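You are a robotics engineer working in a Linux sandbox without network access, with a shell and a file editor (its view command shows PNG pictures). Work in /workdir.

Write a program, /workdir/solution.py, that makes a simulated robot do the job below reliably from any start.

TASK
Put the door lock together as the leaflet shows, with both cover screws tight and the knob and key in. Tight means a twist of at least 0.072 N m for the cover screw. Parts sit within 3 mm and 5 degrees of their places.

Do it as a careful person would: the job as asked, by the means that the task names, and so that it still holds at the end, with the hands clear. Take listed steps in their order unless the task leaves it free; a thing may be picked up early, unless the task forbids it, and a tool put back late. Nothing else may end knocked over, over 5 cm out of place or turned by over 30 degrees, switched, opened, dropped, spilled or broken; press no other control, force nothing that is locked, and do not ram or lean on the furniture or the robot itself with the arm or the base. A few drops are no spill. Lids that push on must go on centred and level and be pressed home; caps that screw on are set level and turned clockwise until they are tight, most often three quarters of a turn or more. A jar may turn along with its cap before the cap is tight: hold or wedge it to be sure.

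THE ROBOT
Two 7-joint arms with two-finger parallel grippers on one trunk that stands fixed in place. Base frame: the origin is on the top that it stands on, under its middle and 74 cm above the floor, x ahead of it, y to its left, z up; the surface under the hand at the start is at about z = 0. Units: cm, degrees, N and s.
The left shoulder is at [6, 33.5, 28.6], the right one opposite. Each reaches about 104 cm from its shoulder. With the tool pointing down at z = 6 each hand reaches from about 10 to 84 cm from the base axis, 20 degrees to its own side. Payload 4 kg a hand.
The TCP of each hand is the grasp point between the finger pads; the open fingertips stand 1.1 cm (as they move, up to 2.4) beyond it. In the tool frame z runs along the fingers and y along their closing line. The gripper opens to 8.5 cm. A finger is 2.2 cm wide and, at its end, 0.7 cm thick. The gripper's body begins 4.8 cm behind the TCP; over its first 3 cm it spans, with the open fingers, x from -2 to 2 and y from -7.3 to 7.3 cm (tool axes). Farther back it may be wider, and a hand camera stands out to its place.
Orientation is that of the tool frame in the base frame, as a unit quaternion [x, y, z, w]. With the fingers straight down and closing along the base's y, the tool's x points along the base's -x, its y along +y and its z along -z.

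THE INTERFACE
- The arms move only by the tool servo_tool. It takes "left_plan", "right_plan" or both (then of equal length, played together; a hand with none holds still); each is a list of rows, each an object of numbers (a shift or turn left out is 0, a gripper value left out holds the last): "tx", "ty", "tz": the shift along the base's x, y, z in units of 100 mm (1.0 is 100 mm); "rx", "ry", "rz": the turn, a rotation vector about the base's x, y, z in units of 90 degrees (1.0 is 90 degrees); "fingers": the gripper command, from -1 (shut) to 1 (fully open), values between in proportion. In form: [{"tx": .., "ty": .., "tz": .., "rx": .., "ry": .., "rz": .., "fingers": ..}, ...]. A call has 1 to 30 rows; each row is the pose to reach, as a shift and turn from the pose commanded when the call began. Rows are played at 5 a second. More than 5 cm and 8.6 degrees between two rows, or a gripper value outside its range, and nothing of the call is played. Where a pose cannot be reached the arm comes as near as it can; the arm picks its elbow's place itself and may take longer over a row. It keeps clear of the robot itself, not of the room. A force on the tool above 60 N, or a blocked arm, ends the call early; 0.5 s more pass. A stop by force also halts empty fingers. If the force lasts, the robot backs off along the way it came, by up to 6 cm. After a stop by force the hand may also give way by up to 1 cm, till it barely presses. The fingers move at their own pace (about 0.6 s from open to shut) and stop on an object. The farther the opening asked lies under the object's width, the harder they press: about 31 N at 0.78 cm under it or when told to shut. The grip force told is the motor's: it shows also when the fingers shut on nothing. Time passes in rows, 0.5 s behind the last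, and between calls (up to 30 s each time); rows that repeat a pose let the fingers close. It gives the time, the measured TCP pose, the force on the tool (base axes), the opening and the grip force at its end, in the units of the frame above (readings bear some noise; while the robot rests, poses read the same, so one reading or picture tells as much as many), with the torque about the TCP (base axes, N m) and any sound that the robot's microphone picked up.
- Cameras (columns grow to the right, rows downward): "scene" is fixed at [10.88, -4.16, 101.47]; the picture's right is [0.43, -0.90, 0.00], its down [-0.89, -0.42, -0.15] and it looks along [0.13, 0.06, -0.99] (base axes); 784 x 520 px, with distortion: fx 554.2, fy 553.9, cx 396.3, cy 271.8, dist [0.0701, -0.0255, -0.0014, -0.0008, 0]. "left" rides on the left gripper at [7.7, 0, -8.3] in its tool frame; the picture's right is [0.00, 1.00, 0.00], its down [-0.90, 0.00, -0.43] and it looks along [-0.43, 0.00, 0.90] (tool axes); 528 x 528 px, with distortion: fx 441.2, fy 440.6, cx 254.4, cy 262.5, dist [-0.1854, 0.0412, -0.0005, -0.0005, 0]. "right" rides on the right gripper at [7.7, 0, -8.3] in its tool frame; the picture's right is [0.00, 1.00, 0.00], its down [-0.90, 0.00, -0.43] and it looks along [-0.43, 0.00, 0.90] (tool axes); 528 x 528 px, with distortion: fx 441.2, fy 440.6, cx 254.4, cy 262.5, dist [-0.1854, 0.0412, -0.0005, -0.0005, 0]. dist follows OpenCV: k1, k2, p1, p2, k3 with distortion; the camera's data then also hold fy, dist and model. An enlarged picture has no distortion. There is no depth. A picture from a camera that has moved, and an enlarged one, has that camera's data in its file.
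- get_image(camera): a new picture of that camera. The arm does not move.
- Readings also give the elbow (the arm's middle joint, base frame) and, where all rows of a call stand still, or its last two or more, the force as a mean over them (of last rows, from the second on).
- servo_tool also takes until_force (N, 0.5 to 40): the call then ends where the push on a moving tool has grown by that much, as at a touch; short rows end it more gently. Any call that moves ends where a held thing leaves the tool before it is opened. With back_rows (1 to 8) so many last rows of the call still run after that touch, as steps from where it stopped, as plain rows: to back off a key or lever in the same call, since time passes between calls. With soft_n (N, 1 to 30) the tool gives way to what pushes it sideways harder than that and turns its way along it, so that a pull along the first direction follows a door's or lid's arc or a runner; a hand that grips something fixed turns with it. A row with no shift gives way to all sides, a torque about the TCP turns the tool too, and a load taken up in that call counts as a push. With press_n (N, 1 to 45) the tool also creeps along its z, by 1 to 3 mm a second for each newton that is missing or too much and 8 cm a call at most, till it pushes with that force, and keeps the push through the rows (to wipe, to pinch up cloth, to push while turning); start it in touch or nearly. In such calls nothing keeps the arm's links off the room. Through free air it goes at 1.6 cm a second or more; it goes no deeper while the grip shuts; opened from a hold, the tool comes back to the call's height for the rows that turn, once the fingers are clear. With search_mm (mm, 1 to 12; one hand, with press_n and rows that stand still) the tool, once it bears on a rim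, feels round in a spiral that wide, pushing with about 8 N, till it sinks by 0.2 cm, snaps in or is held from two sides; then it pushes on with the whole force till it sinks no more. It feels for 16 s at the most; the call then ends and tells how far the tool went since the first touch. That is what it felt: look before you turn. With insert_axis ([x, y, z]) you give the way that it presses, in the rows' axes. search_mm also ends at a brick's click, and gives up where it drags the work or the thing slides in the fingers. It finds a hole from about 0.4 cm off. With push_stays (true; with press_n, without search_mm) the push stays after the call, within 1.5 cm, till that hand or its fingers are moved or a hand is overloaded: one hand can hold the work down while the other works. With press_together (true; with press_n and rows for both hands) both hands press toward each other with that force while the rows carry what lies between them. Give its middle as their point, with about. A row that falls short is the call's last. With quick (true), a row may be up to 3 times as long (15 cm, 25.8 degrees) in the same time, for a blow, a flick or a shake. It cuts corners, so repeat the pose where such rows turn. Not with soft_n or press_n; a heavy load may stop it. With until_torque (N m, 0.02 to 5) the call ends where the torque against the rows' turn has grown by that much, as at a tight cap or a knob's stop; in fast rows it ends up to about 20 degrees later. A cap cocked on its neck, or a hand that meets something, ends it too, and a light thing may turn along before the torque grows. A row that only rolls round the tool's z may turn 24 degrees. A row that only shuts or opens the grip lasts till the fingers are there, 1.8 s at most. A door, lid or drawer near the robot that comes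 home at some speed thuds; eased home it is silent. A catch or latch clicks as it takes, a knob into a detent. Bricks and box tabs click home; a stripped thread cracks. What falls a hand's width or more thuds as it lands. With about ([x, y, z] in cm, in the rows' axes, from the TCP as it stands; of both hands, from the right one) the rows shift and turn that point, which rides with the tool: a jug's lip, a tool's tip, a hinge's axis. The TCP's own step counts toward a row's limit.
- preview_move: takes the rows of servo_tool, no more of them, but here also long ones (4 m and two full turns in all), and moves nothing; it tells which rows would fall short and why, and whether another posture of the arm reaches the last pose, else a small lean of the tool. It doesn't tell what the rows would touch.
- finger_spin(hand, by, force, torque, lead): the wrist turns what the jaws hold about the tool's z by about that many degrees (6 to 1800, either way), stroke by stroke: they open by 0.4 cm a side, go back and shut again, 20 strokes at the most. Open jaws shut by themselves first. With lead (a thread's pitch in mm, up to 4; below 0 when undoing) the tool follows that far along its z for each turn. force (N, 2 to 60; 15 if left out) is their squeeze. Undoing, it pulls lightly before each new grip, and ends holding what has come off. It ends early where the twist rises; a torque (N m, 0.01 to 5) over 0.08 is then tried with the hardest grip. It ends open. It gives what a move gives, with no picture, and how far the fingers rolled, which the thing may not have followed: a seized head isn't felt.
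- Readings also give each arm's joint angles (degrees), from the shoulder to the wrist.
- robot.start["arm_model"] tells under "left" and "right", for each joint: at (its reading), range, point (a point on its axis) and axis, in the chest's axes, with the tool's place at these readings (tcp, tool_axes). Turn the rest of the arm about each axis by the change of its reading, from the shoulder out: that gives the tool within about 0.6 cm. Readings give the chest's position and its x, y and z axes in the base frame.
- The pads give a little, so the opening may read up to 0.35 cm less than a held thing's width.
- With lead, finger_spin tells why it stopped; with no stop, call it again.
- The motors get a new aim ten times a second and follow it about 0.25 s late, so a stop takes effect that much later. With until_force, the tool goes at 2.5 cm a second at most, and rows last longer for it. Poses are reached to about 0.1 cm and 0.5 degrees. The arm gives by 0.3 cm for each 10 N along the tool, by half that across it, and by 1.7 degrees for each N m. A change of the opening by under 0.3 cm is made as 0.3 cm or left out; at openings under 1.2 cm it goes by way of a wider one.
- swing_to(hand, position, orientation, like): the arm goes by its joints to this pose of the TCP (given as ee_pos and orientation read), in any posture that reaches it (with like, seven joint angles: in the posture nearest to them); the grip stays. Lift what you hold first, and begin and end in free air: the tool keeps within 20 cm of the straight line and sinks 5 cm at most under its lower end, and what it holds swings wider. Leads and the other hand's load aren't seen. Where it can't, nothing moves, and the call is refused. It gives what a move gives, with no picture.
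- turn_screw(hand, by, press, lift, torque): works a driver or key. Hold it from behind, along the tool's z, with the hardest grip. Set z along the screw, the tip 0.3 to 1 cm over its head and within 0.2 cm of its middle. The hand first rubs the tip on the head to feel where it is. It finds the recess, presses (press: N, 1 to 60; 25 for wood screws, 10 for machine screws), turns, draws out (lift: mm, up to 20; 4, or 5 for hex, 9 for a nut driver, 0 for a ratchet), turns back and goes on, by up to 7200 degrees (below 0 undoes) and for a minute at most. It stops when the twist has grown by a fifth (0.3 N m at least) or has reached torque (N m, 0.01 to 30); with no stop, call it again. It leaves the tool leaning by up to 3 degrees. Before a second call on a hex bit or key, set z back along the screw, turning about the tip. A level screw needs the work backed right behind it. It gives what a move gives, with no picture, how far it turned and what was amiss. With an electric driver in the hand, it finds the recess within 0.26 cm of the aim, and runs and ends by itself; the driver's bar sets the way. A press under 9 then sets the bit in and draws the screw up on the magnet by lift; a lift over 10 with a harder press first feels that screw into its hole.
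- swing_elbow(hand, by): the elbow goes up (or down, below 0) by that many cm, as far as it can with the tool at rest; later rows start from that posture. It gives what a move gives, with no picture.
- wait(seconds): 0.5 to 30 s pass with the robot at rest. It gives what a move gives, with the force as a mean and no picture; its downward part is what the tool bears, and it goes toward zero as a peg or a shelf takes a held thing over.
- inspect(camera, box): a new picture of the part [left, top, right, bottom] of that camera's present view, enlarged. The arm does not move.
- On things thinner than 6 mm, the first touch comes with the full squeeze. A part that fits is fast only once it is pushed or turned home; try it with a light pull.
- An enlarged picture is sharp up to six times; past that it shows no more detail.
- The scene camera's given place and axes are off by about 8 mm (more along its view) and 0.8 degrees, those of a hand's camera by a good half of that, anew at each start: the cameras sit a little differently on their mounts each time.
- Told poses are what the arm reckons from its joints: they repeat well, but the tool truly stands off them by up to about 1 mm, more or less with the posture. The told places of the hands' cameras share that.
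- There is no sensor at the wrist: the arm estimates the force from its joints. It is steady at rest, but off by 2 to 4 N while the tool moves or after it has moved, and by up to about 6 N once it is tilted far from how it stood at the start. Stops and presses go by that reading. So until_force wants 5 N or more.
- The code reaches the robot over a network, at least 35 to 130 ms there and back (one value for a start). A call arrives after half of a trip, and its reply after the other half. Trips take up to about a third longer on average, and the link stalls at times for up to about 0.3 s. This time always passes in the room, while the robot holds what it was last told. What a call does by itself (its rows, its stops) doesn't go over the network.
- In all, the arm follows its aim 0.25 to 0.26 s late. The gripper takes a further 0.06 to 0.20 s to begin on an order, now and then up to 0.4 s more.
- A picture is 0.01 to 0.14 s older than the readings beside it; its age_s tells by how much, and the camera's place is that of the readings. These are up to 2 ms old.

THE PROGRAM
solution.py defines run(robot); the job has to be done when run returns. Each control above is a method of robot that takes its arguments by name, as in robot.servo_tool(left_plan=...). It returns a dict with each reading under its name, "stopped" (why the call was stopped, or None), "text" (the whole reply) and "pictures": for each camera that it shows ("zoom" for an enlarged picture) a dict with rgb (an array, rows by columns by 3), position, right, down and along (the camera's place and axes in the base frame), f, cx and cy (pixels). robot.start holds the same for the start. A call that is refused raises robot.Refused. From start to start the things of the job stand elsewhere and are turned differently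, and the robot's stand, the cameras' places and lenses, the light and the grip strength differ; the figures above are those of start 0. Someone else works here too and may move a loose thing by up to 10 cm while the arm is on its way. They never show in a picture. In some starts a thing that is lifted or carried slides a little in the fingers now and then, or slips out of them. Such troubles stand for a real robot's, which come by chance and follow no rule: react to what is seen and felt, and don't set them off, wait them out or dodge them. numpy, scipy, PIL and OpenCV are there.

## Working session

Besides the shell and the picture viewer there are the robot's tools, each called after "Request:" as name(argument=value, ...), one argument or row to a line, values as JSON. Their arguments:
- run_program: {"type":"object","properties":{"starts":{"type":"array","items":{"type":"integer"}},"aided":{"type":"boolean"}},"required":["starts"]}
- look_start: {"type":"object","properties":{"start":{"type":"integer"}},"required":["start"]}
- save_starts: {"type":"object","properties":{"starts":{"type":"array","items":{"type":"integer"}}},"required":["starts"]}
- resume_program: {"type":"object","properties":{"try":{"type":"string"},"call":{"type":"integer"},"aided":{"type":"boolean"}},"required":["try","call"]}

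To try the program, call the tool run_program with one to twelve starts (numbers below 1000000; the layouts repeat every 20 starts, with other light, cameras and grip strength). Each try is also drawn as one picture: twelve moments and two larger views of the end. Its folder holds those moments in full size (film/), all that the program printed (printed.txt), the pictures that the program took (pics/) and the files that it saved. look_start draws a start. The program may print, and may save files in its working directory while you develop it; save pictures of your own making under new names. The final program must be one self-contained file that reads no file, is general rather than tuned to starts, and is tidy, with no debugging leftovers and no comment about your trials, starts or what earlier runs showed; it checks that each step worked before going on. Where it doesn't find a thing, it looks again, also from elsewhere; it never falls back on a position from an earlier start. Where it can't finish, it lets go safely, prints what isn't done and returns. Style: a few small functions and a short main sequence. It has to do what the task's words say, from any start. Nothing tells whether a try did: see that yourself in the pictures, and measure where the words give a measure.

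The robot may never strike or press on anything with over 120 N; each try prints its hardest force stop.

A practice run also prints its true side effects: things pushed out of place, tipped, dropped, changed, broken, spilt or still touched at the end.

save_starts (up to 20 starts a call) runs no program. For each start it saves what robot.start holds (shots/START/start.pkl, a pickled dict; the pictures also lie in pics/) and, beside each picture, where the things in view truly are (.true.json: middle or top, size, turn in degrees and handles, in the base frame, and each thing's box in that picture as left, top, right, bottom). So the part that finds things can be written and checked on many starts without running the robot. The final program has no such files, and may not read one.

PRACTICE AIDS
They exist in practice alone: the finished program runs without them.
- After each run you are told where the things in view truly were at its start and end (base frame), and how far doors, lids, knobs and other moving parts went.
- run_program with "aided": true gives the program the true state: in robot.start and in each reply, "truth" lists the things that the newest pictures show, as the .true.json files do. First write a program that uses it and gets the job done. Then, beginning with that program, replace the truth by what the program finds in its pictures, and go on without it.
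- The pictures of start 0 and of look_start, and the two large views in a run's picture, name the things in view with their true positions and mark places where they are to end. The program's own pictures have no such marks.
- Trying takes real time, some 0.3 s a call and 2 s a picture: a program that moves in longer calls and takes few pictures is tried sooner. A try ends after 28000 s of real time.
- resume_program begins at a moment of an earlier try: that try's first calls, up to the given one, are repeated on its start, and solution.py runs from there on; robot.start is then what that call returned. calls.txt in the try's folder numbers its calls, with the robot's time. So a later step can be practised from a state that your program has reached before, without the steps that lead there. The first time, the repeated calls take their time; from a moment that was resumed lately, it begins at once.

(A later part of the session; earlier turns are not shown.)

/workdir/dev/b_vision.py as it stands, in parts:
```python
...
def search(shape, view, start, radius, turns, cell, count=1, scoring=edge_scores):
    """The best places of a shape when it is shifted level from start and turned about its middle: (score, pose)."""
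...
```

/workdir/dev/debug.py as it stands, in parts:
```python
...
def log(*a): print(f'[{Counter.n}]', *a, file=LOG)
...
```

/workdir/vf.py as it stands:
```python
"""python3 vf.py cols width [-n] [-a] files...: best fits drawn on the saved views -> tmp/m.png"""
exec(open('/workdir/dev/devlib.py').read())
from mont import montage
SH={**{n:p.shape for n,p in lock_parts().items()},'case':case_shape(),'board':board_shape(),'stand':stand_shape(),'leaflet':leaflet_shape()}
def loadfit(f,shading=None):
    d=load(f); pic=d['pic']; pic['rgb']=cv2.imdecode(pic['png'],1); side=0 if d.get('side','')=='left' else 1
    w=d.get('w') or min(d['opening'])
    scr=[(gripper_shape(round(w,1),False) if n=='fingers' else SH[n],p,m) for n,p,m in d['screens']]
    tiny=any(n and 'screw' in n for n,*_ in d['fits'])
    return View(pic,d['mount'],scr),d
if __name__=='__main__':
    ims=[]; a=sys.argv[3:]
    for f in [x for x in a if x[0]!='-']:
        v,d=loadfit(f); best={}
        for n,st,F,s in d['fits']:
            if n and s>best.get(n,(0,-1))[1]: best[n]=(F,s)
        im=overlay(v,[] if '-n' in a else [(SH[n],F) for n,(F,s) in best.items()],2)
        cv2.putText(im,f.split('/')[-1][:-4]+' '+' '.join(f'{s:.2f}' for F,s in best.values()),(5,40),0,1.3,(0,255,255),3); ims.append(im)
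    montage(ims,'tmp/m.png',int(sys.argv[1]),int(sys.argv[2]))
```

```bash
cd /workdir; python3 sm.py runs/050_*; grep -n "=====\|DROP" runs/050_start72/log.txt | cut -c1-120; sed -n '/===== tightening/,$p' runs/050_start66/log.txt | head -40 | cut -c1-150
```

```text
050_start66 496 fin:N2 dea lev1 lev2 lev3 fol lat:f1s10 cov scr1:p2s2 scr2:p2s3 tig:s5 kno:s3 key
050_start69 487 fin:N16 dea lev1 lev2:s1 lev3 fol lat:s9 cov scr1:p2 scr2 tig:s6 kno:s1 key:s1
050_start70 585 fin:N12 dea lev1 lev2:p2D1N1 lev3 fol:p2D1 lat cov:s1 scr1:p2s1N14 scr2:p2f2s6N1T1 tig kno key:s1
050_start71 599 fin:N8 dea:s2 lev1 lev2 lev3 fol lat:s7 cov scr1:p2s9 scr2:p2s12 tig:s1 kno:s10 key
050_start72 1075 fin:N14 dea lev1 lev2 lev3 fol:s1 lat cov:s1 scr1:p2s2 scr2:p4s11D1 tig:s3 kno FAIL key:p10f1s120N7
050_start73 548 fin:N18 dea:s1 lev1 lev2 lev3 fol lat:s9 cov scr1:p2 scr2:p4f1s3D1 tig:s1 kno key:s9
050_start74 552 fin:N8 dea:p2f1s2N1 lev1 lev2 lev3 fol lat cov scr1:p2f1s5N4 scr2:p2 tig kno key:s2
050_start75 440 fin:N20 dea:s1 lev1 lev2 lev3 fol lat:s3 cov scr1:s1 scr2 tig kno:s2 key
21:[90] ===== findingtheparts t 157.0
39:[115] ===== deadbolt t 191.0
55:[143] ===== lever1 t 230.6
71:[168] ===== lever2 t 257.9
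87:[196] ===== lever3 t 295.4
104:[221] ===== follower t 324.7
120:[249] ===== latch t 361.1
137:[281] ===== cover t 418.5
165:[328] ===== screw1 t 494.6
174:[340] DROPPED screw 2 18.89 -10.38 11.14 | -90.9 41.2 103.2 w 0.0 thud
247:[433] ===== screw2 t 704.4
286:[484] ===== tightening t 814.7
304:[512] ===== knob t 848.0
[439] ===== tightening t 689.0
[439] PLAN knob 11.62 -8.71 -0.01 | -0.1 0.0 -35.8 -> [ 2.4 -2.7] right hold 0 [282.5 -10.    6.4   1. ]
[443] examine knob r 0.79 (4: 0.84) 0.80 11.73 -8.79 0.13 | -0.1 -0.0 -2.1 0.80
[445] examine knob r 0.85 0.80 11.74 -8.80 0.08 | -0.1 -0.0 -4.3 0.80
[447] creep 3.56 True left [-0.02 -0.01  0.01] F [-0.9 -1.2 -0.6]
[448] shut 4.71 33.0
[448] pick True w [3.8, 4.71]
[450]  reg  0.00 0.00 0.00 | -0.0 -0.0 0.0
[451] measure 0.83 (5: 0.84) 0.84 hand 0.09 -0.08 0.04 | -0.4 -0.2 0.0  off -2.31 16.59 3.54 | -0.7 -0.1 -0.2 w 4.71
[455]  reg 0.90 0.90 0.02 0.00 0.03 | -0.0 0.0 0.1
[456] measure 0.84 (5: 0.84) 0.80 hand 0.02 0.11 0.02 | 0.2 -0.4 0.1  off 0.07 0.07 5.06 | 0.4 -0.6 0.3 w 4.71
[458]  reg 0.90 0.91 -0.02 -0.01 0.02 | -0.0 0.0 -0.1
[459] measure 0.82 (5: 0.87) 0.83 hand -0.01 0.07 0.03 | 0.7 -0.2 0.0  off -0.08 0.09 3.46 | 0.6 0.1 -0.1 w 4.71
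[461]   STOP servo_tool stopped in row 10 (right hand): the force on the tool changed by as much as was asked; the
[461] creep 3.60 False left [ 0.   -0.02  1.95] F [-1.  -1.   0.2]
[462] creep -0.30 True left [ 0.01 -0.03 -0.04] F [-0.4 -0.6 -1.3]
[463]   STOP servo_tool stopped in row 4 (right hand): the force on the tool changed by as much as was asked; the 
[463] creep 2.26 False left [0.02 0.02 1.98] F [-0.5 -1.9 -0.1]
[464] creep -0.30 True left [ 0.01 -0.02  0.01] F [-0.5 -1.2 -2.1]
[465]   STOP servo_tool stopped in row 10 (right hand): the force on the tool changed by as much as was asked; the
[465] creep 2.29 False left [0.   0.04 0.18] F [-0.3  0.1  3.1]
[466]  reg 0.88 0.88 0.02 -0.01 -0.02 | -0.0 0.0 -0.0
[467] measure 0.81 (5: 0.91) 0.87 hand 0.06 0.05 0.02 | 0.4 -0.3 0.0  off 0.15 0.09 0.07 | 0.3 -0.2 0.1 w 4.71
[470]  reg 0.90 0.90 -0.03 0.03 -0.01 | -0.0 0.0 0.0
[471] examine knob r 0.98 0.91 2.46 -2.67 0.67 | -0.0 0.0 5.3 0.91
[471] ===== knob t 728.0
[471] PLAN key 13.52 4.35 0.17 | -0.1 -0.0 1.6 -> [0.3 1.8] right hold 0 [179.8   0.    2.    1.1]
[476] examine key r 0.89 0.90 13.52 4.38 0.20 | -0.0 -0.0 0.9 0.90
[478] examine key r 0.87 0.87 13.50 4.37 0.21 | -0.1 -0.0 1.5 0.87
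[480] creep 2.99 True left [ 0.07 -0.01  0.02] F [ 0.1 -0.2  1.9]
[481] shut 0.6 30.7
[481] pick True w [3.8, 0.6]
[484]  reg 0.87 0.87 -0.06 -0.04 0.01 | -0.0 -0.0 0.0
[485] measure 0.82 (5: 0.83) 0.82 hand -0.08 0.09 -0.00 | 0.2 1.3 -0.1  off 0.01 0.13 4.19 | 0.1 1.2 -0.3 w 0.60
[487]  reg 0.86 0.86 0.01 -0.01 0.01 | 0.0 -0.0 -0.0
[488] measure 0.79 (5: 0.81) 0.81 hand 0.01 0.01 0.00 | 0.1 -0.1 -0.1  off -0.04 0.05 2.65 | -0.0 0.2 -0.0 w 0.60
[490] creep 2.83 True left [-0.03  0.01  0.08] F [ 0.  -1.3  4. ]
[491]  reg 0.70 0.71 0.02 -0.01 0.01 | 0.0 0.0 0.0
[492] measure 0.87 0.88 hand 0.01 -0.00 0.00 | 0.0 0.5 0.3  off -0.07 0.01 -0.03 | -0.0 0.7 0.1 w 0.60
[495]  reg 0.88 0.88 0.00 0.02 -0.02 | -0.0 -0.0 0.0
```

```bash
cd /workdir && grep -n "follower" runs/050_start66/log.txt | cut -c1-150; sed -n 448,456p runs/050_start66/calls.txt; ls runs/050_start66/pics | tail -22 | tr '\n' ' '; sed -n '/===== screw1/,/===== screw2/p' runs/050_start72/log.txt | cut -c1-150 | grep -v "STOP\| reg " | head -70
```

```text
2:[43] examine follower l 0.73 (4: 0.87) 0.87 4.57 23.62 0.00 | 0.0 -0.0 50.2 0.87
74:[165] PLAN follower 4.64 23.62 -0.05 | -0.0 0.0 50.1 -> [ 2.4 -2.7] left hold 0 [70.   0.   3.4  1. ]
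75:[173] examine follower l 0.87 (4: 0.87) 0.86 4.62 23.52 -0.01 | -0.1 0.0 50.8 0.86
76:[175] examine follower l 0.92 (4: 0.92) 0.91 4.61 23.50 0.02 | -0.1 0.0 51.0 0.91
88:[193] examine follower l 0.89 (4: 0.89) 0.89 2.43 -2.69 0.06 | -0.0 -0.0 0.3 0.89
89:[193] ===== follower t 284.8
448 704.5 s servo_tool
449 705.0 s preview_move
450 708.6 s servo_tool
451 708.6 s inspect
452 708.9 s inspect
453 709.5 s preview_move
454 712.3 s servo_tool
455 712.3 s get_image
456 712.5 s inspect
519_zoom.json 519_zoom.png 524_zoom.json 524_zoom.png 526_zoom.json 526_zoom.png 532_right.json 532_right.png 533_zoom.json 533_zoom.png 535_right.json 535_right.png 536_zoom.json 536_zoom.png 539_right.json 539_right.png 540_zoom.json 540_zoom.png 543_right.json 543_right.png 544_zoom.json 544_zoom.png [328] ===== screw1 t 494.6
[328] PLAN screw 2 17.16 -18.00 0.16 | -90.0 42.3 102.2 -> [11.7 22.3] right hold 1 [464.3  20.    2.8   4. ]
[333] examine screw 2 r 0.62 (4: 0.62) 0.19 17.16 -17.94 0.18 | -85.9 46.5 97.5 0.91
[335] examine screw 2 r 0.66 (4: 0.66) 0.45 17.17 -17.92 0.18 | -90.7 41.7 102.9 0.93
[337] creep 1.93 False left [ 0.02 -0.06  0.22] F [-3.3 -1.3  1.8]
[338] shut 0.97 25.8
[338] pick True w [1.12, 0.97]
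[340] DROPPED screw 2 18.89 -10.38 11.14 | -90.9 41.2 103.2 w 0.0 thud
[348] examine screw 2 r 0.68 (4: 0.68) 0.24 13.95 -7.21 0.18 | 30.1 78.7 -34.1 1.04
[348] PLAN screw 2 13.95 -7.21 0.18 | 30.1 78.7 -34.1 -> NONE
[348] PLAN knob 12.43 -11.09 0.04 | 0.0 -0.0 -13.0 -> [13.5 -4.3] right hold 0 [306.8 -10.    6.4   1. ]
[351] examine knob r 0.84 0.77 12.52 -11.03 0.13 | 0.0 -0.1 -11.0 0.77
[353] examine knob r 0.80 0.83 12.50 -11.00 0.12 | 0.0 -0.0 -13.8 0.83
[355] creep 3.44 True left [-0.06 -0.05 -0.02] F [-0.5 -0.8  1.5]
[356] shut 4.75 26.1
[356] pick True w [1.12, 4.75]
[359] measure 0.84 (5: 0.84) 0.82 hand 0.05 -0.07 0.01 | -0.2 -0.6 0.0  off -13.50 18.24 3.73 | -0.4 -0.4 -0.4 w 4.75
[363] measure 0.85 0.85 hand 0.02 0.02 -0.01 | -0.0 0.0 -0.0  off 0.05 0.03 5.00 | -0.1 -0.2 90.0 w 4.75
[365] measure 0.89 0.90 hand -0.00 -0.00 -0.01 | -0.2 -0.1 0.0  off 0.00 0.00 3.46 | -0.1 -0.2 90.0 w 4.75
[367] creep 3.62 True left [-0.01  0.05  0.22] F [-2.5 -0.6  4.6]
[368] creep -0.30 True left [-0.01 -0.06 -0.27] F [-1.3  1.7 -1.1]
[369] creep 0.30 False left [ 0.02 -0.06  0.29] F [-1.4 -2.   0.9]
[370] creep -0.30 True left [ 0.01  0.04 -0.02] F [-3.  -1.2 -2. ]
[371] creep 0.57 False left [-0.02 -0.    0.27] F [-1.3 -0.6 -0.1]
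[372] creep -0.30 True left [ 0.11 -0.   -0.03] F [-0.7 -2.1 -1.7]
[373] creep 0.54 True left [0.05 0.03 0.27] F [ 1.4 -1.3  2.7]
[374] creep -0.30 True left [-0.14  0.07 -0.29] F [-0.5  1.8 -1.7]
[375] creep 0.28 False left [-0.12  0.06  0.28] F [-1.2  0.3 -0.1]
[376] creep -0.30 True left [ 0.03 -0.04  0.02] F [-1.9 -2.2 -0.8]
[377] creep 0.60 False left [ 0.01 -0.06  0.26] F [-0.3  0.8  0. ]
[378] creep -0.30 True left [-0.    0.07 -0.  ] F [ 0.4 -0.4 -1.1]
[379] creep 0.56 False left [0.01 0.07 0.26] F [0.5 1.7 0.1]
[380] creep -0.30 True left [ 0.03 -0.12 -0.01] F [ 0.  -0.4  0.1]
[381] creep 0.55 False left [-0.01 -0.01  0.29] F [-0.4 -0.2  3. ]
[382] creep -0.30 True left [ 0.04 -0.01 -0.02] F [ 0.6 -0.7 -2.5]
[383] creep 0.57 False left [0.06 0.02 0.29] F [ 0.6 -0.9  0.6]
[384] measure 0.87 0.87 hand 0.04 0.04 0.02 | 0.4 -0.4 0.0  off -0.10 0.01 0.15 | 0.5 0.1 90.0 w 4.75
[387] examine knob r 1.00 0.95 13.54 -4.42 0.48 | -0.1 -0.1 95.4 0.95
[387] PLAN screw 2 13.95 -7.21 0.18 | 30.1 78.7 -34.1 -> [ 0.3 23.7] right hold 1 [113.    0.    2.8   3.7]
[392] examine screw 2 r 0.76 (4: 0.76) 0.26 13.98 -7.16 0.18 | 29.9 78.7 -33.9 1.11
[394] examine screw 2 r 0.94 (4: 0.94) 0.40 13.96 -7.16 0.18 | 29.7 78.8 -33.7 0.80
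[396] creep 1.93 False left [-0.06 -0.    0.21] F [-0.8 -1.8  1.9]
[397] shut 0.94 25.7
[397] pick True w [1.12, 0.94]
[400] creep 1.67 True left [-0.   -0.01  0.23] F [-1.7 -0.5  2. ]
[402] PLAN screw 2 0.26 23.72 0.18 | 32.2 78.1 -36.5 -> [-3.  -5.8] right hold 0 [-45.   42.7   2.5   1.8]
[407] examine screw 2 r 0.67 (4: 0.67) 0.00 0.69 23.88 0.18 | 43.2 74.4 -48.9 1.02
[409] examine screw 2 r 0.65 (4: 0.65) 0.22 0.70 23.90 0.18 | 46.2 73.1 -52.4 0.99
[411] creep 2.00 False left [-0.05 -0.02  0.24] F [ 0.6 -0.5  1.7]
[412] shut 0.94 26.0
[412] pick True w [1.12, 0.94]
[416] measure 0.40 (7: 0.76) 0.63 hand 0.02 -0.17 0.05 | -3.4 -0.0 1.5  off -0.26 -0.10 3.04 | -2.8 2.4 -79.2 w 0.94
[418] travel r [ 30.6 -20.5   8.4] err 0.08 0.4 [ 89  47  46 121   1  48  51] drift 46
[420] measure 0.48 (7: 0.82) 0.51 hand -0.02 -0.03 -0.04 | -1.1 -0.0 0.5  off -0.01 0.08 3.03 | -1.0 0.7 -78.5 w 0.94
[423] measure 0.58 (7: 0.87) 0.58 hand 0.01 -0.00 0.04 | 0.3 0.0 -0.1  off 0.05 -0.09 1.53 | 0.4 -0.5 -80.2 w 0.94
[425] creep 0.83 False left [-0.01  0.04  0.3 ] F [-2.3  0.7  0.2]
[426] creep -0.30 True left [-0.01 -0.09  0.02] F [-2.8 -0.4 -0.2]
[427] creep 0.67 True left [0.01 0.01 0.02] F [-1.9  1.   3.1]
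[429] measure 0.58 (7: 0.82) 0.60 hand -0.00 -0.00 -0.01 | -0.1 -0.0 0.0  off -0.01 0.04 0.74 | 0.0 0.0 -79.9 w 0.94
[433] examine screw 2 r 0.89 (4: 0.89) 0.26 -2.99 -5.65 1.24 | 1.6 3.0 -79.9 0.89
[433] ===== screw2 t 704.4
```

```bash
cd /workdir && sed -n '/===== screw2/,/===== knob/p' runs/050_start72/log.txt | cut -c1-170 | head -60
```

```text
[433] ===== screw2 t 704.4
[433] PLAN driver 13.07 -24.85 0.60 | 0.0 -0.1 0.3 -> [ 13. -25.] right hold 0 [179.9   0.    5.8   1.5]
[438] examine driver r 0.88 0.74 12.98 -24.77 0.64 | -0.2 -0.1 -0.0 0.74
[440] examine driver r 0.93 0.92 13.03 -24.82 0.74 | -0.2 -0.2 -0.0 0.92
[442] creep 3.96 True left [-0.02  0.01 -0.03] F [-1.2  0.7  0.7]
[443] shut 4.21 26.2
[443] pick True w [1.12, 4.21]
[446]  reg 0.89 0.89 -0.09 -0.05 -0.04 | -0.0 0.0 0.2
[447] measure 0.94 0.94 hand -0.02 -0.02 -0.01 | -0.1 0.1 0.4  off -13.01 29.52 4.87 | -0.1 0.2 0.2 w 4.21
[449]  reg 0.86 0.86 0.01 -0.02 0.01 | -0.0 0.0 -0.1
[450] measure 0.95 0.95 hand 0.05 -0.07 0.03 | -0.1 -0.1 0.2  off -12.93 29.49 3.46 | -0.0 -0.2 0.4 w 4.21
[452]   STOP turn_screw the twist has grown
[452] driver True the twist has grown click
[453]  reg 0.92 0.92 -0.03 0.04 -0.02 | -0.0 0.0 -0.7
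[454] measure 0.94 0.94 hand -0.05 0.07 -0.04 | 0.2 0.2 -0.0  off -12.95 29.56 2.21 | 0.1 0.6 2.0 w 4.21
[458]  reg 0.88 0.88 -0.04 0.02 0.02 | 0.0 -0.0 -0.0
[459] measure 0.93 0.93 hand -0.07 -0.03 0.01 | -0.1 0.1 -0.3  off -15.90 19.20 4.87 | -0.1 -0.2 -0.1 w 4.21
[461]  reg 0.88 0.89 0.03 0.01 -0.01 | 0.0 -0.0 0.0
[462] measure 0.94 0.94 hand 0.15 0.00 0.02 | -0.0 -0.2 0.1  off -15.99 19.17 3.38 | -0.1 -0.1 0.5 w 4.21
[464]   STOP turn_screw the twist has grown
[464] driver True the twist has grown click
[465]  reg 0.87 0.87 -0.01 -0.02 -0.00 | 0.0 0.0 -0.0
[466] measure 0.94 0.95 hand -0.05 -0.02 -0.01 | 0.1 0.1 0.1  off -15.99 19.23 2.20 | 0.2 -0.1 1.5 w 4.21
[469]  reg  0.00 0.00 0.00 | -0.0 -0.0 0.0
[470] measure 0.91 0.91 hand -0.01 0.01 -0.04 | -0.1 0.0 -0.0  off 0.53 0.41 8.12 | -0.3 -0.4 1.3 w 4.21
[471]  reg  0.00 0.00 0.00 | -0.0 -0.0 0.0
[472] measure 0.90 0.90 hand -0.14 0.06 -0.04 | 0.1 0.3 -0.2  off 0.28 0.31 6.64 | -0.4 0.2 0.6 w 4.21
[474]   STOP servo_tool stopped in row 7 (right hand): the force on the tool changed by as much as was asked; the 
[474] creep 6.60 False left [-0.06 -0.08  5.41] F [-0.6 -0.6 -1.9]
[475] creep -0.30 True left [-0.05  0.05 -0.02] F [-2.  -1.9 -4.8]
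[476]   STOP servo_tool stopped in row 3 (right hand): the force on the tool changed by as much as was asked; the 
[476] creep 5.74 False left [-0.02  0.08  5.45] F [-2.5  0.1 -1.5]
[477] creep -0.30 True left [-0.02  0.08 -0.02] F [-3.4 -0.8 -3.5]
[478]   STOP servo_tool stopped in row 4 (right hand): the force on the tool changed by as much as was asked; the 
[478] creep 5.73 False left [0.   0.01 5.4 ] F [-2.2 -0.7 -3.6]
[479] creep -0.30 True left [0.08 0.03 0.04] F [-1.2 -1.  -4.1]
[481] creep 5.74 True left [ 0.01 -0.09  0.08] F [-0.2  0.  -1.1]
[481]  reg  0.00 0.00 0.00 | -0.0 -0.0 0.0
[482] measure 0.95 0.95 hand 0.15 -0.08 0.03 | -0.0 -0.3 0.1  off 0.38 0.34 0.14 | 0.1 -0.2 1.0 w 4.21
[484] ===== tightening t 814.7
[484] PLAN knob 13.65 -4.19 0.36 | 0.0 -0.1 0.9 -> [ 2.4 -2.7] right hold 0 [279.9 -10.    6.4   1. ]
[488] examine knob r 1.00 0.95 13.61 -4.29 0.42 | 0.0 -0.1 -1.8 0.95
[490] examine knob r 0.95 0.89 13.61 -4.20 0.46 | 0.0 -0.1 -7.2 0.89
[492] creep 3.48 True left [-0.   -0.04 -0.02] F [-1.  -0.9  0.3]
[493] shut 4.75 26.2
[493] pick True w [1.12, 4.75]
[495]  reg  -0.00 0.00 0.00 | -0.0 -0.0 0.0
[496] measure 0.86 0.86 hand -0.00 -0.10 0.04 | -0.1 -0.4 0.1  off -2.48 16.66 3.45 | -0.1 -0.5 0.1 w 4.75
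[500]  reg 0.87 0.86 0.04 0.06 0.01 | -0.0 0.0 -0.0
[501] measure 0.91 0.91 hand 0.00 -0.08 0.00 | -0.9 0.6 0.2  off 0.02 -0.13 5.04 | -1.0 0.2 90.4 w 4.75
[503]  reg 0.89 0.89 0.02 0.01 0.01 | -0.0 0.0 -0.2
[504] measure 0.87 0.88 hand 0.07 -0.03 0.04 | -0.1 -0.7 0.0  off 0.00 0.09 3.50 | 0.5 -1.0 90.1 w 4.75
[506] creep 3.61 True left [ 0.   -0.01  0.14] F [-0.3 -0.3  2.2]
[507]  reg 0.86 0.86 -0.01 -0.03 -0.01 | 0.0 0.0 0.0
[508] measure 0.84 (5: 0.91) 0.84 hand 0.13 0.04 0.00 | 0.1 -0.9 -0.0  off -0.02 0.13 0.06 | 0.6 -0.6 90.0 w 4.75
[511]  reg 0.79 0.79 -0.00 0.04 0.04 | 0.0 0.0 -0.1
[512] examine knob r 1.00 0.92 2.41 -2.68 0.61 | -0.2 -0.1 95.3 0.92
[512] ===== knob t 848.0
```

```bash
cd /workdir && cat dev/d_arm.py | sed -n 60,191p
```

```text
    def read(self, name):
        return np.array(self.reading[f"{self.side}_{name}"], float)

    @property
    def pose(self):
        out = shift(*self.read("ee_pos"))
        out[:3, :3] = Rotation.from_quat(self.read("orientation")).as_matrix()
        return out

    @property
    def opening(self):
        return float(self.read("grip_width"))

    @property
    def eye(self):
        """The camera's pose in the tool frame."""
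        return self.told_mount @ self.mount

    def posture(self, tool):
        """The joint angles for a pose of the tool, with the elbow straight up."""
        span = carry(tool, (0, 0, -WRIST)) - self.shoulder
        reach, sign = norm(span), self.sign
        bend = np.arccos(np.clip((reach ** 2 - UPPER_ARM ** 2 - FOREARM ** 2) / (2 * UPPER_ARM * FOREARM), -1, 1))
        lean = np.arccos(span[2] / reach) - np.arctan2(FOREARM * np.sin(bend), UPPER_ARM + FOREARM * np.cos(bend))
        lean, bend = np.degrees([lean, bend])
        wrist = pose(yaw=heading(span), pitch=lean + bend).T @ tool
        return np.array([-sign * heading(span), lean, 0, bend, sign * heading(wrist[:, 2]), tilt_of(wrist),
                         -sign * heading(wrist[2])])

    def strains(self, poses):
        """How far each joint goes from its easy angle at these poses; past 1 it is close to its limit."""
        return (np.abs([self.posture(tool) - EASY_ANGLES for tool in poses]) / EASY_SPANS).max(axis=0)

    def way(self, start, end, step=3.0):
        """Poses a row apart from start to end, in an arc around the shoulder, turning the way that the wrist can."""
        ends = []
        for tool in (start, end):
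            out, (yaw, lean) = tool[:3, 3] - self.shoulder, yaw_and_lean(tool)
            ends.append(np.r_[norm(out[:2]), heading(out), out[2], yaw, lean])
        change = ends[1] - ends[0]
        change[3] = wrap(change[3])
        turns = [change[3]] if abs(change[3]) < 10 else [change[3], change[3] - 360 * np.sign(change[3])]
        ways = []
        for change[3] in turns:
            length = norm([change[0], np.radians(change[1]) * max(ends[0][0], ends[1][0]), change[2]])
            count = int(max(length / step, norm(change[3:]) / min(2.5 * step, 7.5))) + 1
            ways.append([shift(*self.shoulder) @ pose(yaw=bearing) @ pose((radius, 0, z), yaw - bearing)
                         @ motion([0, 0, 0, *lean]) @ DOWN
                         for radius, bearing, z, yaw, *lean in np.linspace(ends[0], ends[0] + change, count + 1)[1:]])
        return min(ways, key=lambda poses: np.maximum(self.strains(poses), 0.8).sum() + 0.001 * len(poses))

    def rows(self, poses, base, opening=None):
        rows = []
        for tool in poses:
            values = np.r_[(tool - base)[:3, 3] / 10, as_six(tool @ inv(base))[3:] / 90]
            rows.append(dict(zip(("tx", "ty", "tz", "rx", "ry", "rz"), values.tolist())))
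            if opening is not None:
                rows[-1]["fingers"] = float(np.clip(2 * opening / FULL_OPENING - 1, -1, 1))
        return {f"{self.side}_plan": rows}

    def play(self, poses, opening=None, **options):
        """Runs through the poses and tells whether nothing stopped the arm."""
        base = self.pose
        for first in range(0, len(poses), 22):
            batch = poses[first:first + 22]
            self.reading = self.robot.servo_tool(**self.rows(batch, base, opening), **options)
            if self.load and not self.hold.fits(self.opening):
                raise Dropped(f"the {self.load.name} has slipped out of the hand")
            if self.reading["stopped"]:
                return False
            base = batch[-1]
        return True

    def can_follow(self, poses):
        """Whether the arm can keep to these poses, or nearly."""
        text = self.robot.preview_move(**self.rows(poses[::-(len(poses) // 25 + 1)][::-1], self.pose))["text"]
        return all(float(cm) < 1.5 for cm in re.findall(r"short by ([\d.]+) cm", text))

    def move(self, target, step=3.0, opening=None, **options):
        return self.play(self.way(self.pose, target, step), opening, **options)

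    def swing_above(self, target):
        """Goes by the joints, if they can, to an easy pose high above the target, with the elbow upright."""
        if self.pose[2, 3] < HIGH - 1:
            self.move(raised(self.pose, HIGH - self.pose[2, 3]))
        inward = (self.shoulder - target[:3, 3]) * (1, 1, 0)
        above = min((shift(*share * inward) @ raised(target, max(0, HIGH - target[2, 3])) for share in (0, 0.1, 0.2, 0.3)),
                    key=lambda tool: max(self.strains([tool]).max(), 0.95))
        with contextlib.suppress(self.robot.Refused):
            self.reading = self.robot.swing_to(hand=self.side, position=above[:3, 3].tolist(),
                                               orientation=Rotation.from_matrix(above[:3, :3]).as_quat().tolist(),
                                               like=self.posture(above).tolist())

    def is_at(self, target):
        off = as_six(inv(target) @ self.pose)
        return norm(off[:3]) < 0.5 and norm(off[3:]) < 3

    def creep(self, targets, force=6.0):
        """Goes slowly through the targets and tells whether it got there without meeting anything."""
        legs = itertools.pairwise([self.pose, *targets])
        return self.play([tool for start, end in legs for tool in self.way(start, end, 0.25)], until_force=force)

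    def feel_in(self):
        """Feels around for the way in under the load, and presses the load down till it sinks no more."""
        self.play([self.pose] * 3, press_n=8, search_mm=2, insert_axis=[0.0, 0.0, -1.0])

    def set_opening(self, opening):
        self.play([self.pose], opening)

    def run_driver(self):
        """Runs the driver in the hand on the screw under its tip and tells whether it ended with the screw tight."""
        self.reading = self.robot.turn_screw(hand=self.side, by=3600, press=10, lift=4, torque=0.12)
        return "twist has grown" in (self.reading["stopped"] or "")

    def aiming_at(self, point, distance, yaw, pitch=0.0):
        """The tool's pose that has the point in the middle of the camera's view."""
        turned = pose(yaw=yaw, pitch=pitch) @ DOWN
        return shift(*(point - carry(turned @ self.eye, (0, 0, distance)))) @ turned

    def picture(self, points=None, margin=0.0):
        """A picture from the hand's camera, enlarged around the points (base frame) if there are any."""
        if points is None:
            return self.robot.get_image(camera=self.side)["pictures"][self.side]
        in_camera = carry(inv(self.pose @ self.eye), points)
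        pixels = np.clip(self.lens.project(in_camera), 0, self.lens.size)
        low, high = pixels.min(axis=0), pixels.max(axis=0)
        rim = margin * self.lens.focal[0] / max(in_camera[:, 2].mean(), 5)
        half = np.clip((high - low).max() / 2 + rim, 44, self.lens.size.min() / 2)
        middle = np.clip((low + high) / 2, half, self.lens.size - half)
        box = np.r_[middle - half, middle + half].round().astype(int).tolist()
        return self.robot.inspect(camera=self.side, box=box)["pictures"]["zoom"]
```

```bash
cd /workdir && sed -n '/===== knob/,$p' runs/050_start72/log.txt | grep -v "STOP" | cut -c1-150 | awk '!/creep/ || (++c%6==0)' | head -75
```

```text
[512] ===== knob t 848.0
[512] PLAN key 13.64 4.32 0.18 | 0.0 -0.1 1.2 -> [0.3 1.8] right hold 0 [179.9   0.    2.    1.1]
[517] examine key r 0.89 0.90 13.68 4.31 0.24 | 0.0 -0.1 0.5 0.90
[519] examine key r 0.92 0.93 13.66 4.28 0.25 | 0.0 -0.1 2.2 0.93
[522] shut 0.61 23.8
[522] pick True w [1.12, 0.61]
[525]  reg 0.72 0.81 -0.07 -0.06 0.01 | -0.0 -0.0 0.1
[526] measure 0.91 0.84 hand -0.01 -0.05 -0.02 | -0.2 1.7 0.6  off 0.06 0.04 4.13 | -0.3 1.9 0.3 w 0.43
[528]  reg 0.85 0.78 -0.00 -0.00 -0.01 | -0.0 -0.0 0.0
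[529] measure 0.92 0.91 hand -0.04 -0.01 -0.01 | -0.1 -0.0 -0.1  off -0.05 0.00 2.70 | -0.0 0.0 0.1 w 0.43
[535] creep 0.56 False left [-0.04  0.02  0.25] F [-1.6 -1.   0.2]
[541] creep 0.36 False left [ 0.11 -0.03  0.25] F [-1.  -1.2  0.4]
[547] creep 0.63 False left [-0.01  0.07  0.63] F [-0.4 -0.9  1.5]
[548]  reg 0.81 0.80 0.01 0.01 0.01 | 0.0 -0.0 0.0
[549] measure 0.96 0.95 hand 0.07 -0.02 -0.01 | -0.1 -0.8 -0.2  off -0.11 -0.02 0.46 | -0.1 -0.5 -0.2 w 0.43
[553]  reg 0.21 0.34 0.00 0.00 0.00 | -0.0 -0.0 -0.0
[554] measure 0.88 0.87 hand -0.01 -0.00 -0.01 | 0.0 0.6 0.2  off -0.07 -0.04 3.97 | -0.2 0.8 -0.1 w 0.43
[556]  reg 0.21 0.36 0.00 0.00 0.00 | -0.0 -0.0 -0.0
[557] measure 0.88 0.87 hand -0.13 0.06 -0.00 | 0.1 2.2 0.7  off -0.18 -0.01 2.66 | 0.1 2.2 1.1 w 0.43
[564] creep -0.30 True left [ 0.29 -0.03  0.04] F [-1.7 -0.8 -1.4]
[570] creep -0.30 True left [-0.01  0.16 -0.  ] F [ 1.2 -0.1 -2.2]
[576]  reg 0.18 0.28 0.00 0.00 0.00 | -0.0 -0.0 -0.0
[577] measure 0.91 0.88 hand 0.13 0.04 -0.01 | 0.6 -2.1 -0.4  off 0.11 -0.04 0.89 | 1.2 -2.3 -0.2 w 0.43
[581]  reg 0.17 0.38 0.00 0.00 0.00 | -0.0 -0.0 -0.0
[582] measure 0.93 0.93 hand -0.08 -0.02 -0.01 | -0.4 0.1 0.1  off 0.01 -0.07 4.19 | -0.4 -0.0 -0.1 w 0.43
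[584]  reg 0.23 0.38 0.00 0.00 0.00 | -0.0 -0.0 -0.0
[585] measure 0.87 0.87 hand 0.08 -0.03 -0.01 | -0.1 -0.5 -0.2  off 0.09 -0.01 2.73 | -0.1 -0.4 0.1 w 0.43
[587] creep 2.80 False left [ 0.01 -0.01  0.73] F [ 0.3 -1.9  2.8]
[593] creep 1.12 False left [ 0.08 -0.03  0.81] F [-0.3 -0.2  0. ]
[599] creep 1.12 False left [0.02 0.08 0.82] F [-2.  -0.5 -0.5]
[604]  reg 0.18 0.34 0.00 0.00 0.00 | -0.0 -0.0 -0.0
[605] measure 0.92 0.90 hand -0.03 -0.04 -0.01 | -0.2 -0.3 -0.2  off -0.05 -0.04 0.66 | -0.2 -0.2 0.1 w 0.43
[608] travel r [ 34.  -14.8  12.8] err 0.39 0.5 [ 33  18   0 122   1  39 -36] drift 0
[609]  reg 0.16 0.33 0.00 0.00 0.00 | -0.0 -0.0 -0.0
[610] measure 0.88 0.90 hand -0.13 0.00 -0.00 | -0.1 1.4 0.0  off -0.14 0.02 4.58 | -0.3 1.6 -0.4 w 0.43
[612]  reg 0.14 0.35 0.00 0.00 0.00 | -0.0 -0.0 -0.0
[613] measure 0.90 0.91 hand 0.02 -0.03 -0.01 | -0.2 0.2 -0.0  off 0.08 0.03 3.10 | 0.2 -0.2 0.0 w 0.43
[616] creep -0.30 True left [-0.08  0.04  0.06] F [ 0.3 -2.3 -0.7]
[622] creep -0.30 True left [ 0.    0.08 -0.  ] F [-2.1 -1.5 -2.6]
[628] creep -0.30 True left [-0.17 -0.08 -0.14] F [ 1.9 -3.8 -4.6]
[632]  reg 0.23 0.37 0.00 0.00 0.00 | -0.0 -0.0 -0.0
[633] measure 0.95 0.95 hand 0.00 -0.00 -0.01 | -0.0 -0.3 -0.2  off -0.22 0.06 0.66 | 0.0 -0.6 -0.5 w 0.43
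[636] travel r [ 47.3 -12.6  12.7] err 0.47 0.4 [ 26  30  -1 101   1  46 -26] drift 1
[639] PLAN key 13.67 4.25 0.21 | 0.1 -0.1 2.4 -> [0.3 1.8] left hold 0 [181.3   0.    2.    1.5]
[647] examine key l 0.94 0.95 13.64 4.30 0.23 | 0.1 -0.1 2.8 0.95
[649] examine key l 0.94 0.94 13.64 4.34 0.24 | 0.1 -0.1 3.0 0.94
[652] shut 0.43 22.5
[652] pick True w [0.43, 2.02]
[655]  reg 0.09 0.32 0.00 0.00 0.00 | 0.0 -0.0 0.0
[656] measure 0.88 0.88 hand -0.06 -0.04 -0.00 | 0.0 0.9 -0.4  off -0.06 -0.06 4.19 | -0.1 1.0 -0.3 w 0.43
[658]  reg 0.11 0.31 0.00 0.00 0.00 | 0.0 -0.0 0.0
[659] measure 0.85 0.86 hand 0.03 0.02 -0.00 | 0.3 -0.0 -0.8  off -0.03 -0.05 3.07 | 0.5 0.3 -1.0 w 0.43
[661] creep 3.14 False left [-0.04  0.01  3.18] F [-1.5 -0.6  2.5]
[667] creep 3.55 False left [-0.04  0.03  3.23] F [-0.1  1.3  2.7]
[673] creep 3.56 False left [-0.01 -0.02  3.22] F [ 0.1 -0.7  2.4]
[678]  reg 0.04 0.31 0.00 0.00 0.00 | 0.0 -0.0 0.0
[679] measure 0.83 (5: 0.84) 0.84 hand -0.05 -0.00 0.00 | 0.2 0.2 -0.3  off -0.17 -0.13 3.09 | -0.1 0.3 -0.4 w 0.43
[682] travel l [ 34.3 -14.7  12.8] err 0.41 0.4 [ 60  42   0  80   1  58 -61] drift 0
[683]  reg 0.04 0.35 0.00 0.00 0.00 | 0.0 -0.0 0.0
[684] measure 0.89 0.89 hand 0.03 -0.02 -0.00 | -0.2 -0.3 -0.1  off 0.03 0.05 3.80 | 0.1 -0.5 0.1 w 0.43
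[686]  reg 0.12 0.35 0.00 0.00 0.00 | 0.0 -0.0 0.0
[687] measure 0.89 0.89 hand -0.00 0.01 -0.00 | 0.2 0.2 -0.1  off -0.01 0.04 3.07 | 0.1 0.4 -0.0 w 0.43
[690] creep -0.30 True left [-0.1   0.01 -0.  ] F [0.9 0.2 0. ]
[696] creep -0.30 True left [-0.2   0.04 -0.13] F [-2.2  1.2  1.5]
[702] creep -0.30 True left [-0.07 -0.09 -0.07] F [-1.1 -3.6 -0.7]
[706]  reg 0.28 0.42 0.00 0.00 0.00 | 0.0 -0.0 0.0
[707] measure 0.91 0.90 hand -0.02 0.01 -0.00 | -0.1 -0.2 0.3  off -0.37 0.08 0.62 | 0.1 -0.4 0.4 w 0.43
[711]  reg 0.28 0.35 0.00 0.00 0.00 | 0.0 -0.0 0.0
[712] measure 0.90 0.90 hand -0.03 -0.03 -0.00 | -0.2 0.5 -0.3  off -0.09 -0.01 4.23 | -0.2 0.6 -0.4 w 0.43
[714]  reg 0.32 0.40 0.00 0.00 0.00 | 0.0 -0.0 0.0
[715] measure 0.91 0.91 hand 0.01 0.05 -0.00 | 0.2 0.0 0.8  off 0.02 -0.07 3.05 | 0.1 -0.0 0.9 w 0.43
[719] creep 3.45 False left [0.05 0.03 3.33] F [-0.3  0.5  1.3]
[725] creep 1.36 False left [-0.14  0.01  1.19] F [-1.8 -1.7  1.4]
[731] creep 1.33 False left [-0.01 -0.04  1.19] F [-3.2  0.2  2. ]
[734]  reg 0.45 0.45 0.00 0.00 0.00 | 0.0 -0.0 0.0
```

```bash
cd /workdir && awk -F'[][]' '$2>=529 && $2<=553' runs/050_start72/log.txt | grep -v STOP | cut -c1-150; for r in runs/050_* runs/048_*; do echo $r $(sed -n '/===== knob/,$p' $r/log.txt | grep -A3 "pick True" | head -0; sed -n '/===== knob/,$p' $r/log.txt | grep "creep" | sed -n 2,2p | cut -c1-100; sed -n '/===== knob/,$p' $r/log.txt | grep -c "creep"; sed -n '/===== knob/,$p' $r/log.txt | grep "examine key" | tail -1 | cut -c1-100); done; python3 vf.py 4 480 runs/050_start72/fits/{528_rg0,548_rg0,553_rg0,549_me0}.pkl
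```

```text
[529] measure 0.92 0.91 hand -0.04 -0.01 -0.01 | -0.1 -0.0 -0.1  off -0.05 0.00 2.70 | -0.0 0.0 0.1 w 0.43
[531] creep 2.83 False left [ 0.05 -0.01  0.2 ] F [ 0.2 -0.8  2.7]
[532] creep -0.30 True left [ 0.02 -0.01  0.02] F [-1.3 -1.4  0.5]
[533] creep 0.57 False left [-0.01 -0.01  0.24] F [-1.7  0.5  1.4]
[534] creep -0.30 True left [-0.06  0.01  0.02] F [-0.9 -1.7 -1.2]
[535] creep 0.56 False left [-0.04  0.02  0.25] F [-1.6 -1.   0.2]
[536] creep -0.30 True left [ 0.1  -0.05 -0.02] F [-1.1 -1.1  0.1]
[537] creep 0.53 False left [0.12 0.01 0.26] F [ 1.8 -2.3  0.9]
[538] creep -0.30 True left [-0.1   0.04 -0.02] F [-1.1 -0.3  0.3]
[539] creep 0.54 True left [-0.07  0.    0.28] F [-0.3  2.2  3.5]
[540] creep -0.30 True left [ 0.08 -0.08 -0.22] F [-0.3 -1.9 -2. ]
[541] creep 0.36 False left [ 0.11 -0.03  0.25] F [-1.  -1.2  0.4]
[542] creep -0.30 True left [-0.05  0.03  0.05] F [0.3 0.3 0.6]
[543] creep 0.60 False left [0.   0.03 0.28] F [ 0.  -0.3  0.8]
[544] creep -0.30 True left [-0.02 -0.06 -0.06] F [-1.  -0.4 -0.2]
[545] creep 0.52 False left [-0.01 -0.06  0.26] F [-0.8 -0.6  1.2]
[546] creep -0.30 True left [-0.03  0.08  0.07] F [-0.1 -2.2  0.7]
[547] creep 0.63 False left [-0.01  0.07  0.63] F [-0.4 -0.9  1.5]
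[548]  reg 0.81 0.80 0.01 0.01 0.01 | 0.0 -0.0 0.0
[549] measure 0.96 0.95 hand 0.07 -0.02 -0.01 | -0.1 -0.8 -0.2  off -0.11 -0.02 0.46 | -0.1 -0.5 -0.2 w 0.43
[553]  reg 0.21 0.34 0.00 0.00 0.00 | -0.0 -0.0 -0.0
runs/050_start66 [490] creep 2.83 True left [-0.03 0.01 0.08] F [ 0. -1.3 4. ] 2 [496] examine key r 0.96 0.97 0.28 1.76 0.06 | 0.0 0.0 -0.8 0.97
runs/050_start69 [481] creep 2.82 False left [0. 0.03 0.14] F [-0.9 0. -1.6] 2 [487] examine key l 0.98 0.98 0.27 1.82 0.07 | 0.0 0.0 1.8 0.98
runs/050_start70 [573] creep 2.86 False left [0.03 0.03 0.14] F [-1.1 1.4 3. ] 2 [585] examine key r 0.75 0.74 0.36 1.84 0.09 | 0.0 0.0 -0.8 0.74
runs/050_start71 [593] creep 2.81 True left [-0.05 -0.02 0.16] F [ 0.9 -1.6 4.9] 2 [599] examine key l 0.84 0.83 0.17 1.79 0.09 | -0.0 0.0 1.4 0.83
runs/050_start72 [531] creep 2.83 False left [ 0.05 -0.01 0.2 ] F [ 0.2 -0.8 2.7] 241 [1067] examine key l 0.73 (6: 0.73) 0.67 -8.14 16.90 0.66 | -37.1 109.8 -102.4 0.67
runs/050_start73 [526] creep 2.77 False left [-0.03 -0.03 0.35] F [-2. 0.6 2.1] 18 [548] examine key l 0.96 0.97 0.30 1.83 0.05 | -0.0 0.0 1.6 0.97
runs/050_start74 [544] creep 2.83 False left [ 0.04 -0.01 0.42] F [-1.7 2.4 -2.2] 4 [552] examine key r 0.98 0.99 0.27 1.84 0.06 | -0.0 0.0 -0.2 0.99
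runs/050_start75 [434] creep 2.78 True left [0.02 0.01 0.1 ] F [-0.2 -1. 4.8] 2 [440] examine key r 0.98 0.98 0.30 1.83 0.07 | -0.0 0.0 -0.0 0.98
runs/048_start40 [442] creep 2.83 True left [-0.04 0.05 0.08] F [ 0.1 -1.7 4.1] 2 [448] examine key r 0.90 0.89 0.25 1.84 0.04 | -0.2 -0.0 -0.1 0.90
runs/048_start41 [793] creep 3.00 True left [-0.01 0.06 -0.02] F [-1.3 1.2 0.9] 3 [809] examine key r 0.99 0.96 0.29 1.77 0.06 | 0.0 0.0 3.1 0.99
runs/048_start42 [457] creep 2.80 True left [-0.02 -0.01 0.02] F [-1.4 1.1 1.6] 2 [463] examine key l 0.91 0.93 0.37 1.69 0.06 | -0.0 -0.0 1.7 0.91
runs/048_start43 [526] creep 2.81 True left [0.04 0.03 0.1 ] F [-0.2 -0.3 5.7] 2 [532] examine key r 0.95 0.94 0.35 1.83 0.07 | 0.0 -0.0 1.0 0.95
runs/048_start44 [834] creep 2.78 True left [ 0.04 -0.01 0.08] F [ 0.2 -0.5 2.6] 2 [840] examine key l 0.97 0.95 0.36 1.78 0.07 | -0.0 0.0 2.3 0.97
runs/048_start45 0
runs/048_start47 [513] creep 2.81 True left [-0.04 -0.08 0.1 ] F [-0.8 2.3 6. ] 2 [519] examine key r 0.97 0.95 0.28 1.72 0.06 | 0.0 0.1 -1.1 0.97
runs/048_start48 [439] creep 2.85 False left [-0.05 -0.04 0.06] F [-1.1 -1.1 0.2] 2 [445] examine key r 0.97 0.96 0.25 1.77 0.05 | -0.0 -0.0 -0.4 0.97
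```

View /workdir/tmp/m.png

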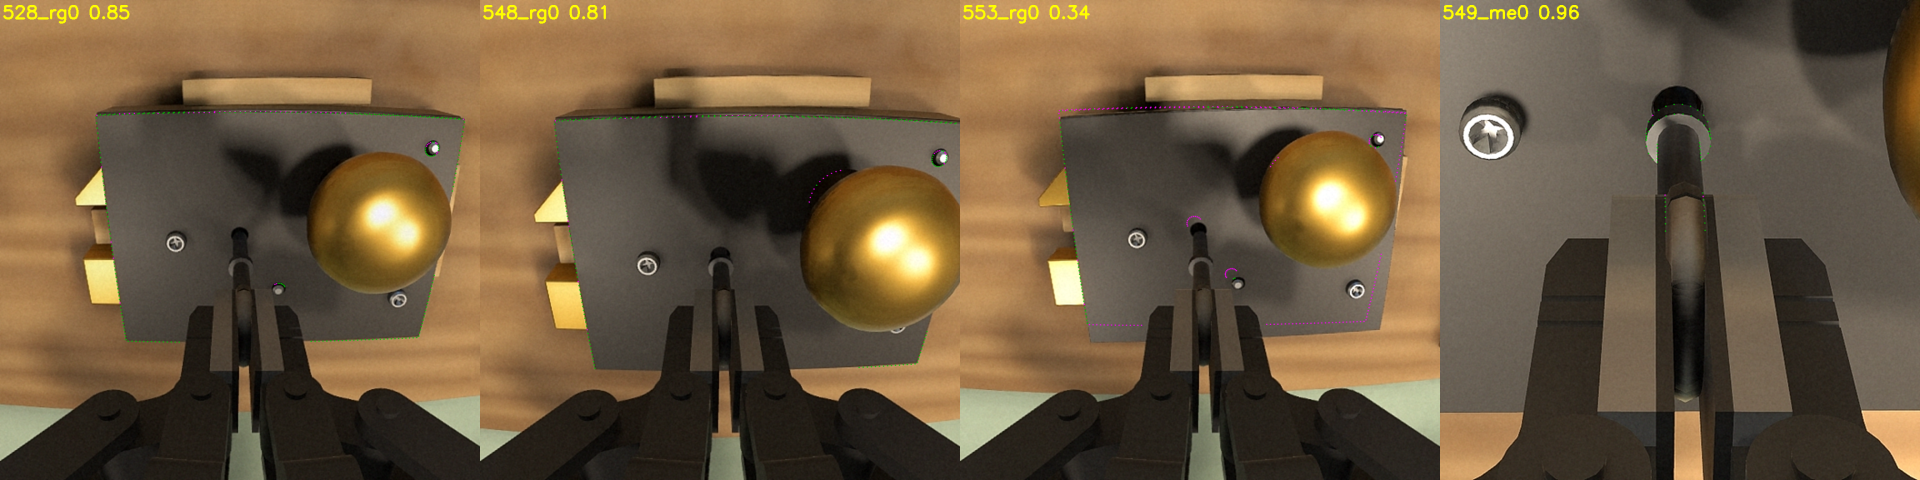

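```bash
cd /workdir && cat > dev/t65.py <<'E'
import sys,re,glob,collections
out=collections.defaultdict(list)
for f in sorted(sum((glob.glob(f'runs/{r}_*/log.txt') for r in sys.argv[1:]),[])):
    part=None; held=False; seq=[]
    def flush():
        global seq
        if seq: out[part.rstrip(' 123')].append((f.split('/')[1][4:].replace('start',''),seq))
        seq=[]
    for l in open(f):
        m=re.search(r'PLAN (\D+\d?) -?\d',l)
        if m: flush(); part=m[1].strip(); held=False
        if 'pick True' in l: held=True; meas=False
        if held and 'measure' in l: flush(); meas=True
        m=re.search(r'creep (-?[\d.]+) (\w+) left \[\s*(\S+)\s+(\S+)\s+([^\s\]]+)\s*\]',l)
        if m and held and meas and float(m[1])>0:
            seq.append(round(float(m[5])-(0.15 if seq else 0.1),2))
        if '=====' in l: flush(); held=False
for p,L in out.items():
    single=sorted(s[0] for _,s in L if len(s)==1)
    print(p,len(L),'single',single[:1],single[len(single)//2:][:1],single[-1:])
    for n,s in L:
        if len(s)>1 and not (p=='key' and n=='72' and s[0]>0.3): print('   ',n,*s)
E
python3 dev/t65.py 048 050
```

```text
dead bolt 16 single [-0.11] [0.0] [0.07]
    41 0.09 0.1 0.11 0.1 0.1 0.08 0.11 0.1 0.1
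    71 0.08 0.07
lever 48 single [-0.21] [-0.12] [-0.03]
    69 0.81 -0.12
follower 16 single [0.0] [0.02] [0.08]
latch 18 single [-0.06] [0.03] [0.06]
    41 0.25 0.26 0.28 0.27 0.24 0.27 0.19 0.2 0.2
    45 0.11 0.11 0.09 0.09 0.1 0.1 0.08
    66 0.29 0.08
    66 0.47 0.48 0.45 0.44 0.13 0.33 0.37 0.18 0.07
    69 1.24 1.0 1.02 1.15 1.11 1.16 1.16 1.15 1.15
    71 0.12 0.12 0.13 0.14 0.12 0.12 0.12 0.12 0.13
    73 0.99 0.99 1.01 0.19 0.19 0.24 0.21 0.17 0.23
    75 1.06 1.08 0.05
cover 17 single [-0.04] [0.02] [0.22]
screw 47 single [-0.17] [-0.08] [-0.01]
    40 0.24 -0.17
    41 0.34 0.08 -0.17
    41 0.35 0.08 0.35 0.37 0.33 0.08 0.1 0.36 0.35
    41 0.33 0.06
    41 0.44 0.43 0.45 0.21 0.44 0.43 0.21 0.19 0.18
    41 0.43 0.44 0.42 -0.12
    41 0.41 0.42 0.41 0.45 0.42 0.43 0.42 0.42 0.43
    41 0.42 0.43 0.42 0.17 0.41 0.42 0.17 0.17 0.41
    43 0.25 -0.16
    43 0.3 -0.04
    45 0.08 0.1 0.09 0.09 0.1 0.11 0.11 0.12 -0.2
    45 0.49 0.27 0.27 0.52 0.25 0.25 0.52 0.24 -0.17
    47 0.22 0.23 0.23 0.48 -0.11
    48 0.29 -0.22
    48 0.26 0.26 0.5 -0.12
    70 0.28 0.31 0.55 0.55 -0.17
    71 0.3 0.56 0.57 -0.14
    71 0.31 0.32 0.57 0.56 0.55 -0.15
    71 0.32 0.29 0.34 -0.15
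    71 0.32 0.33 0.6 0.57 0.59 0.56 0.57 0.33 -0.17
    72 0.2 -0.13
    73 0.25 0.27 -0.09
    74 0.27 0.28 0.53 -0.18
driver 16 single [-0.03] [0.03] [0.06]
    42 0.09 0.09 0.09 0.09 0.09 0.08 0.08 0.07
    66 0.09 0.09 0.1 0.1 0.09 0.09 0.1 0.1 0.1
    69 0.12 0.12 0.13 0.12 0.1 0.1 0.12 0.1 0.11
    71 5.38 0.02
    72 5.31 5.3 5.25 -0.07
    73 5.38 -0.01
knob 24 single [-0.04] [0.02] [0.06]
    45 3.47 0.21 0.2 0.22 0.22 0.28 0.23 0.36 0.29
    45 3.46 0.19 0.2 0.35 0.18 0.22 0.21 0.24 0.18
    45 3.43 3.43 3.41 3.42 0.12 0.14 0.13 0.13 0.13
    66 1.85 1.83 0.03
    69 0.09 0.09 0.08
    71 0.14 0.18 0.18 0.16 0.18 0.14 0.18 0.18 0.16
    72 0.12 0.14 0.12 0.12 0.13 0.11 0.11 0.14 0.14
    75 0.09 0.06
key 31 single [-0.08] [0.02] [2.52]
    72 0.1 0.09 0.1 0.11 0.13 0.1 0.13 0.11 0.48
    73 0.25 0.26 0.24 0.26 0.27 0.27 0.28 0.27 0.27
    74 0.32 0.01
```

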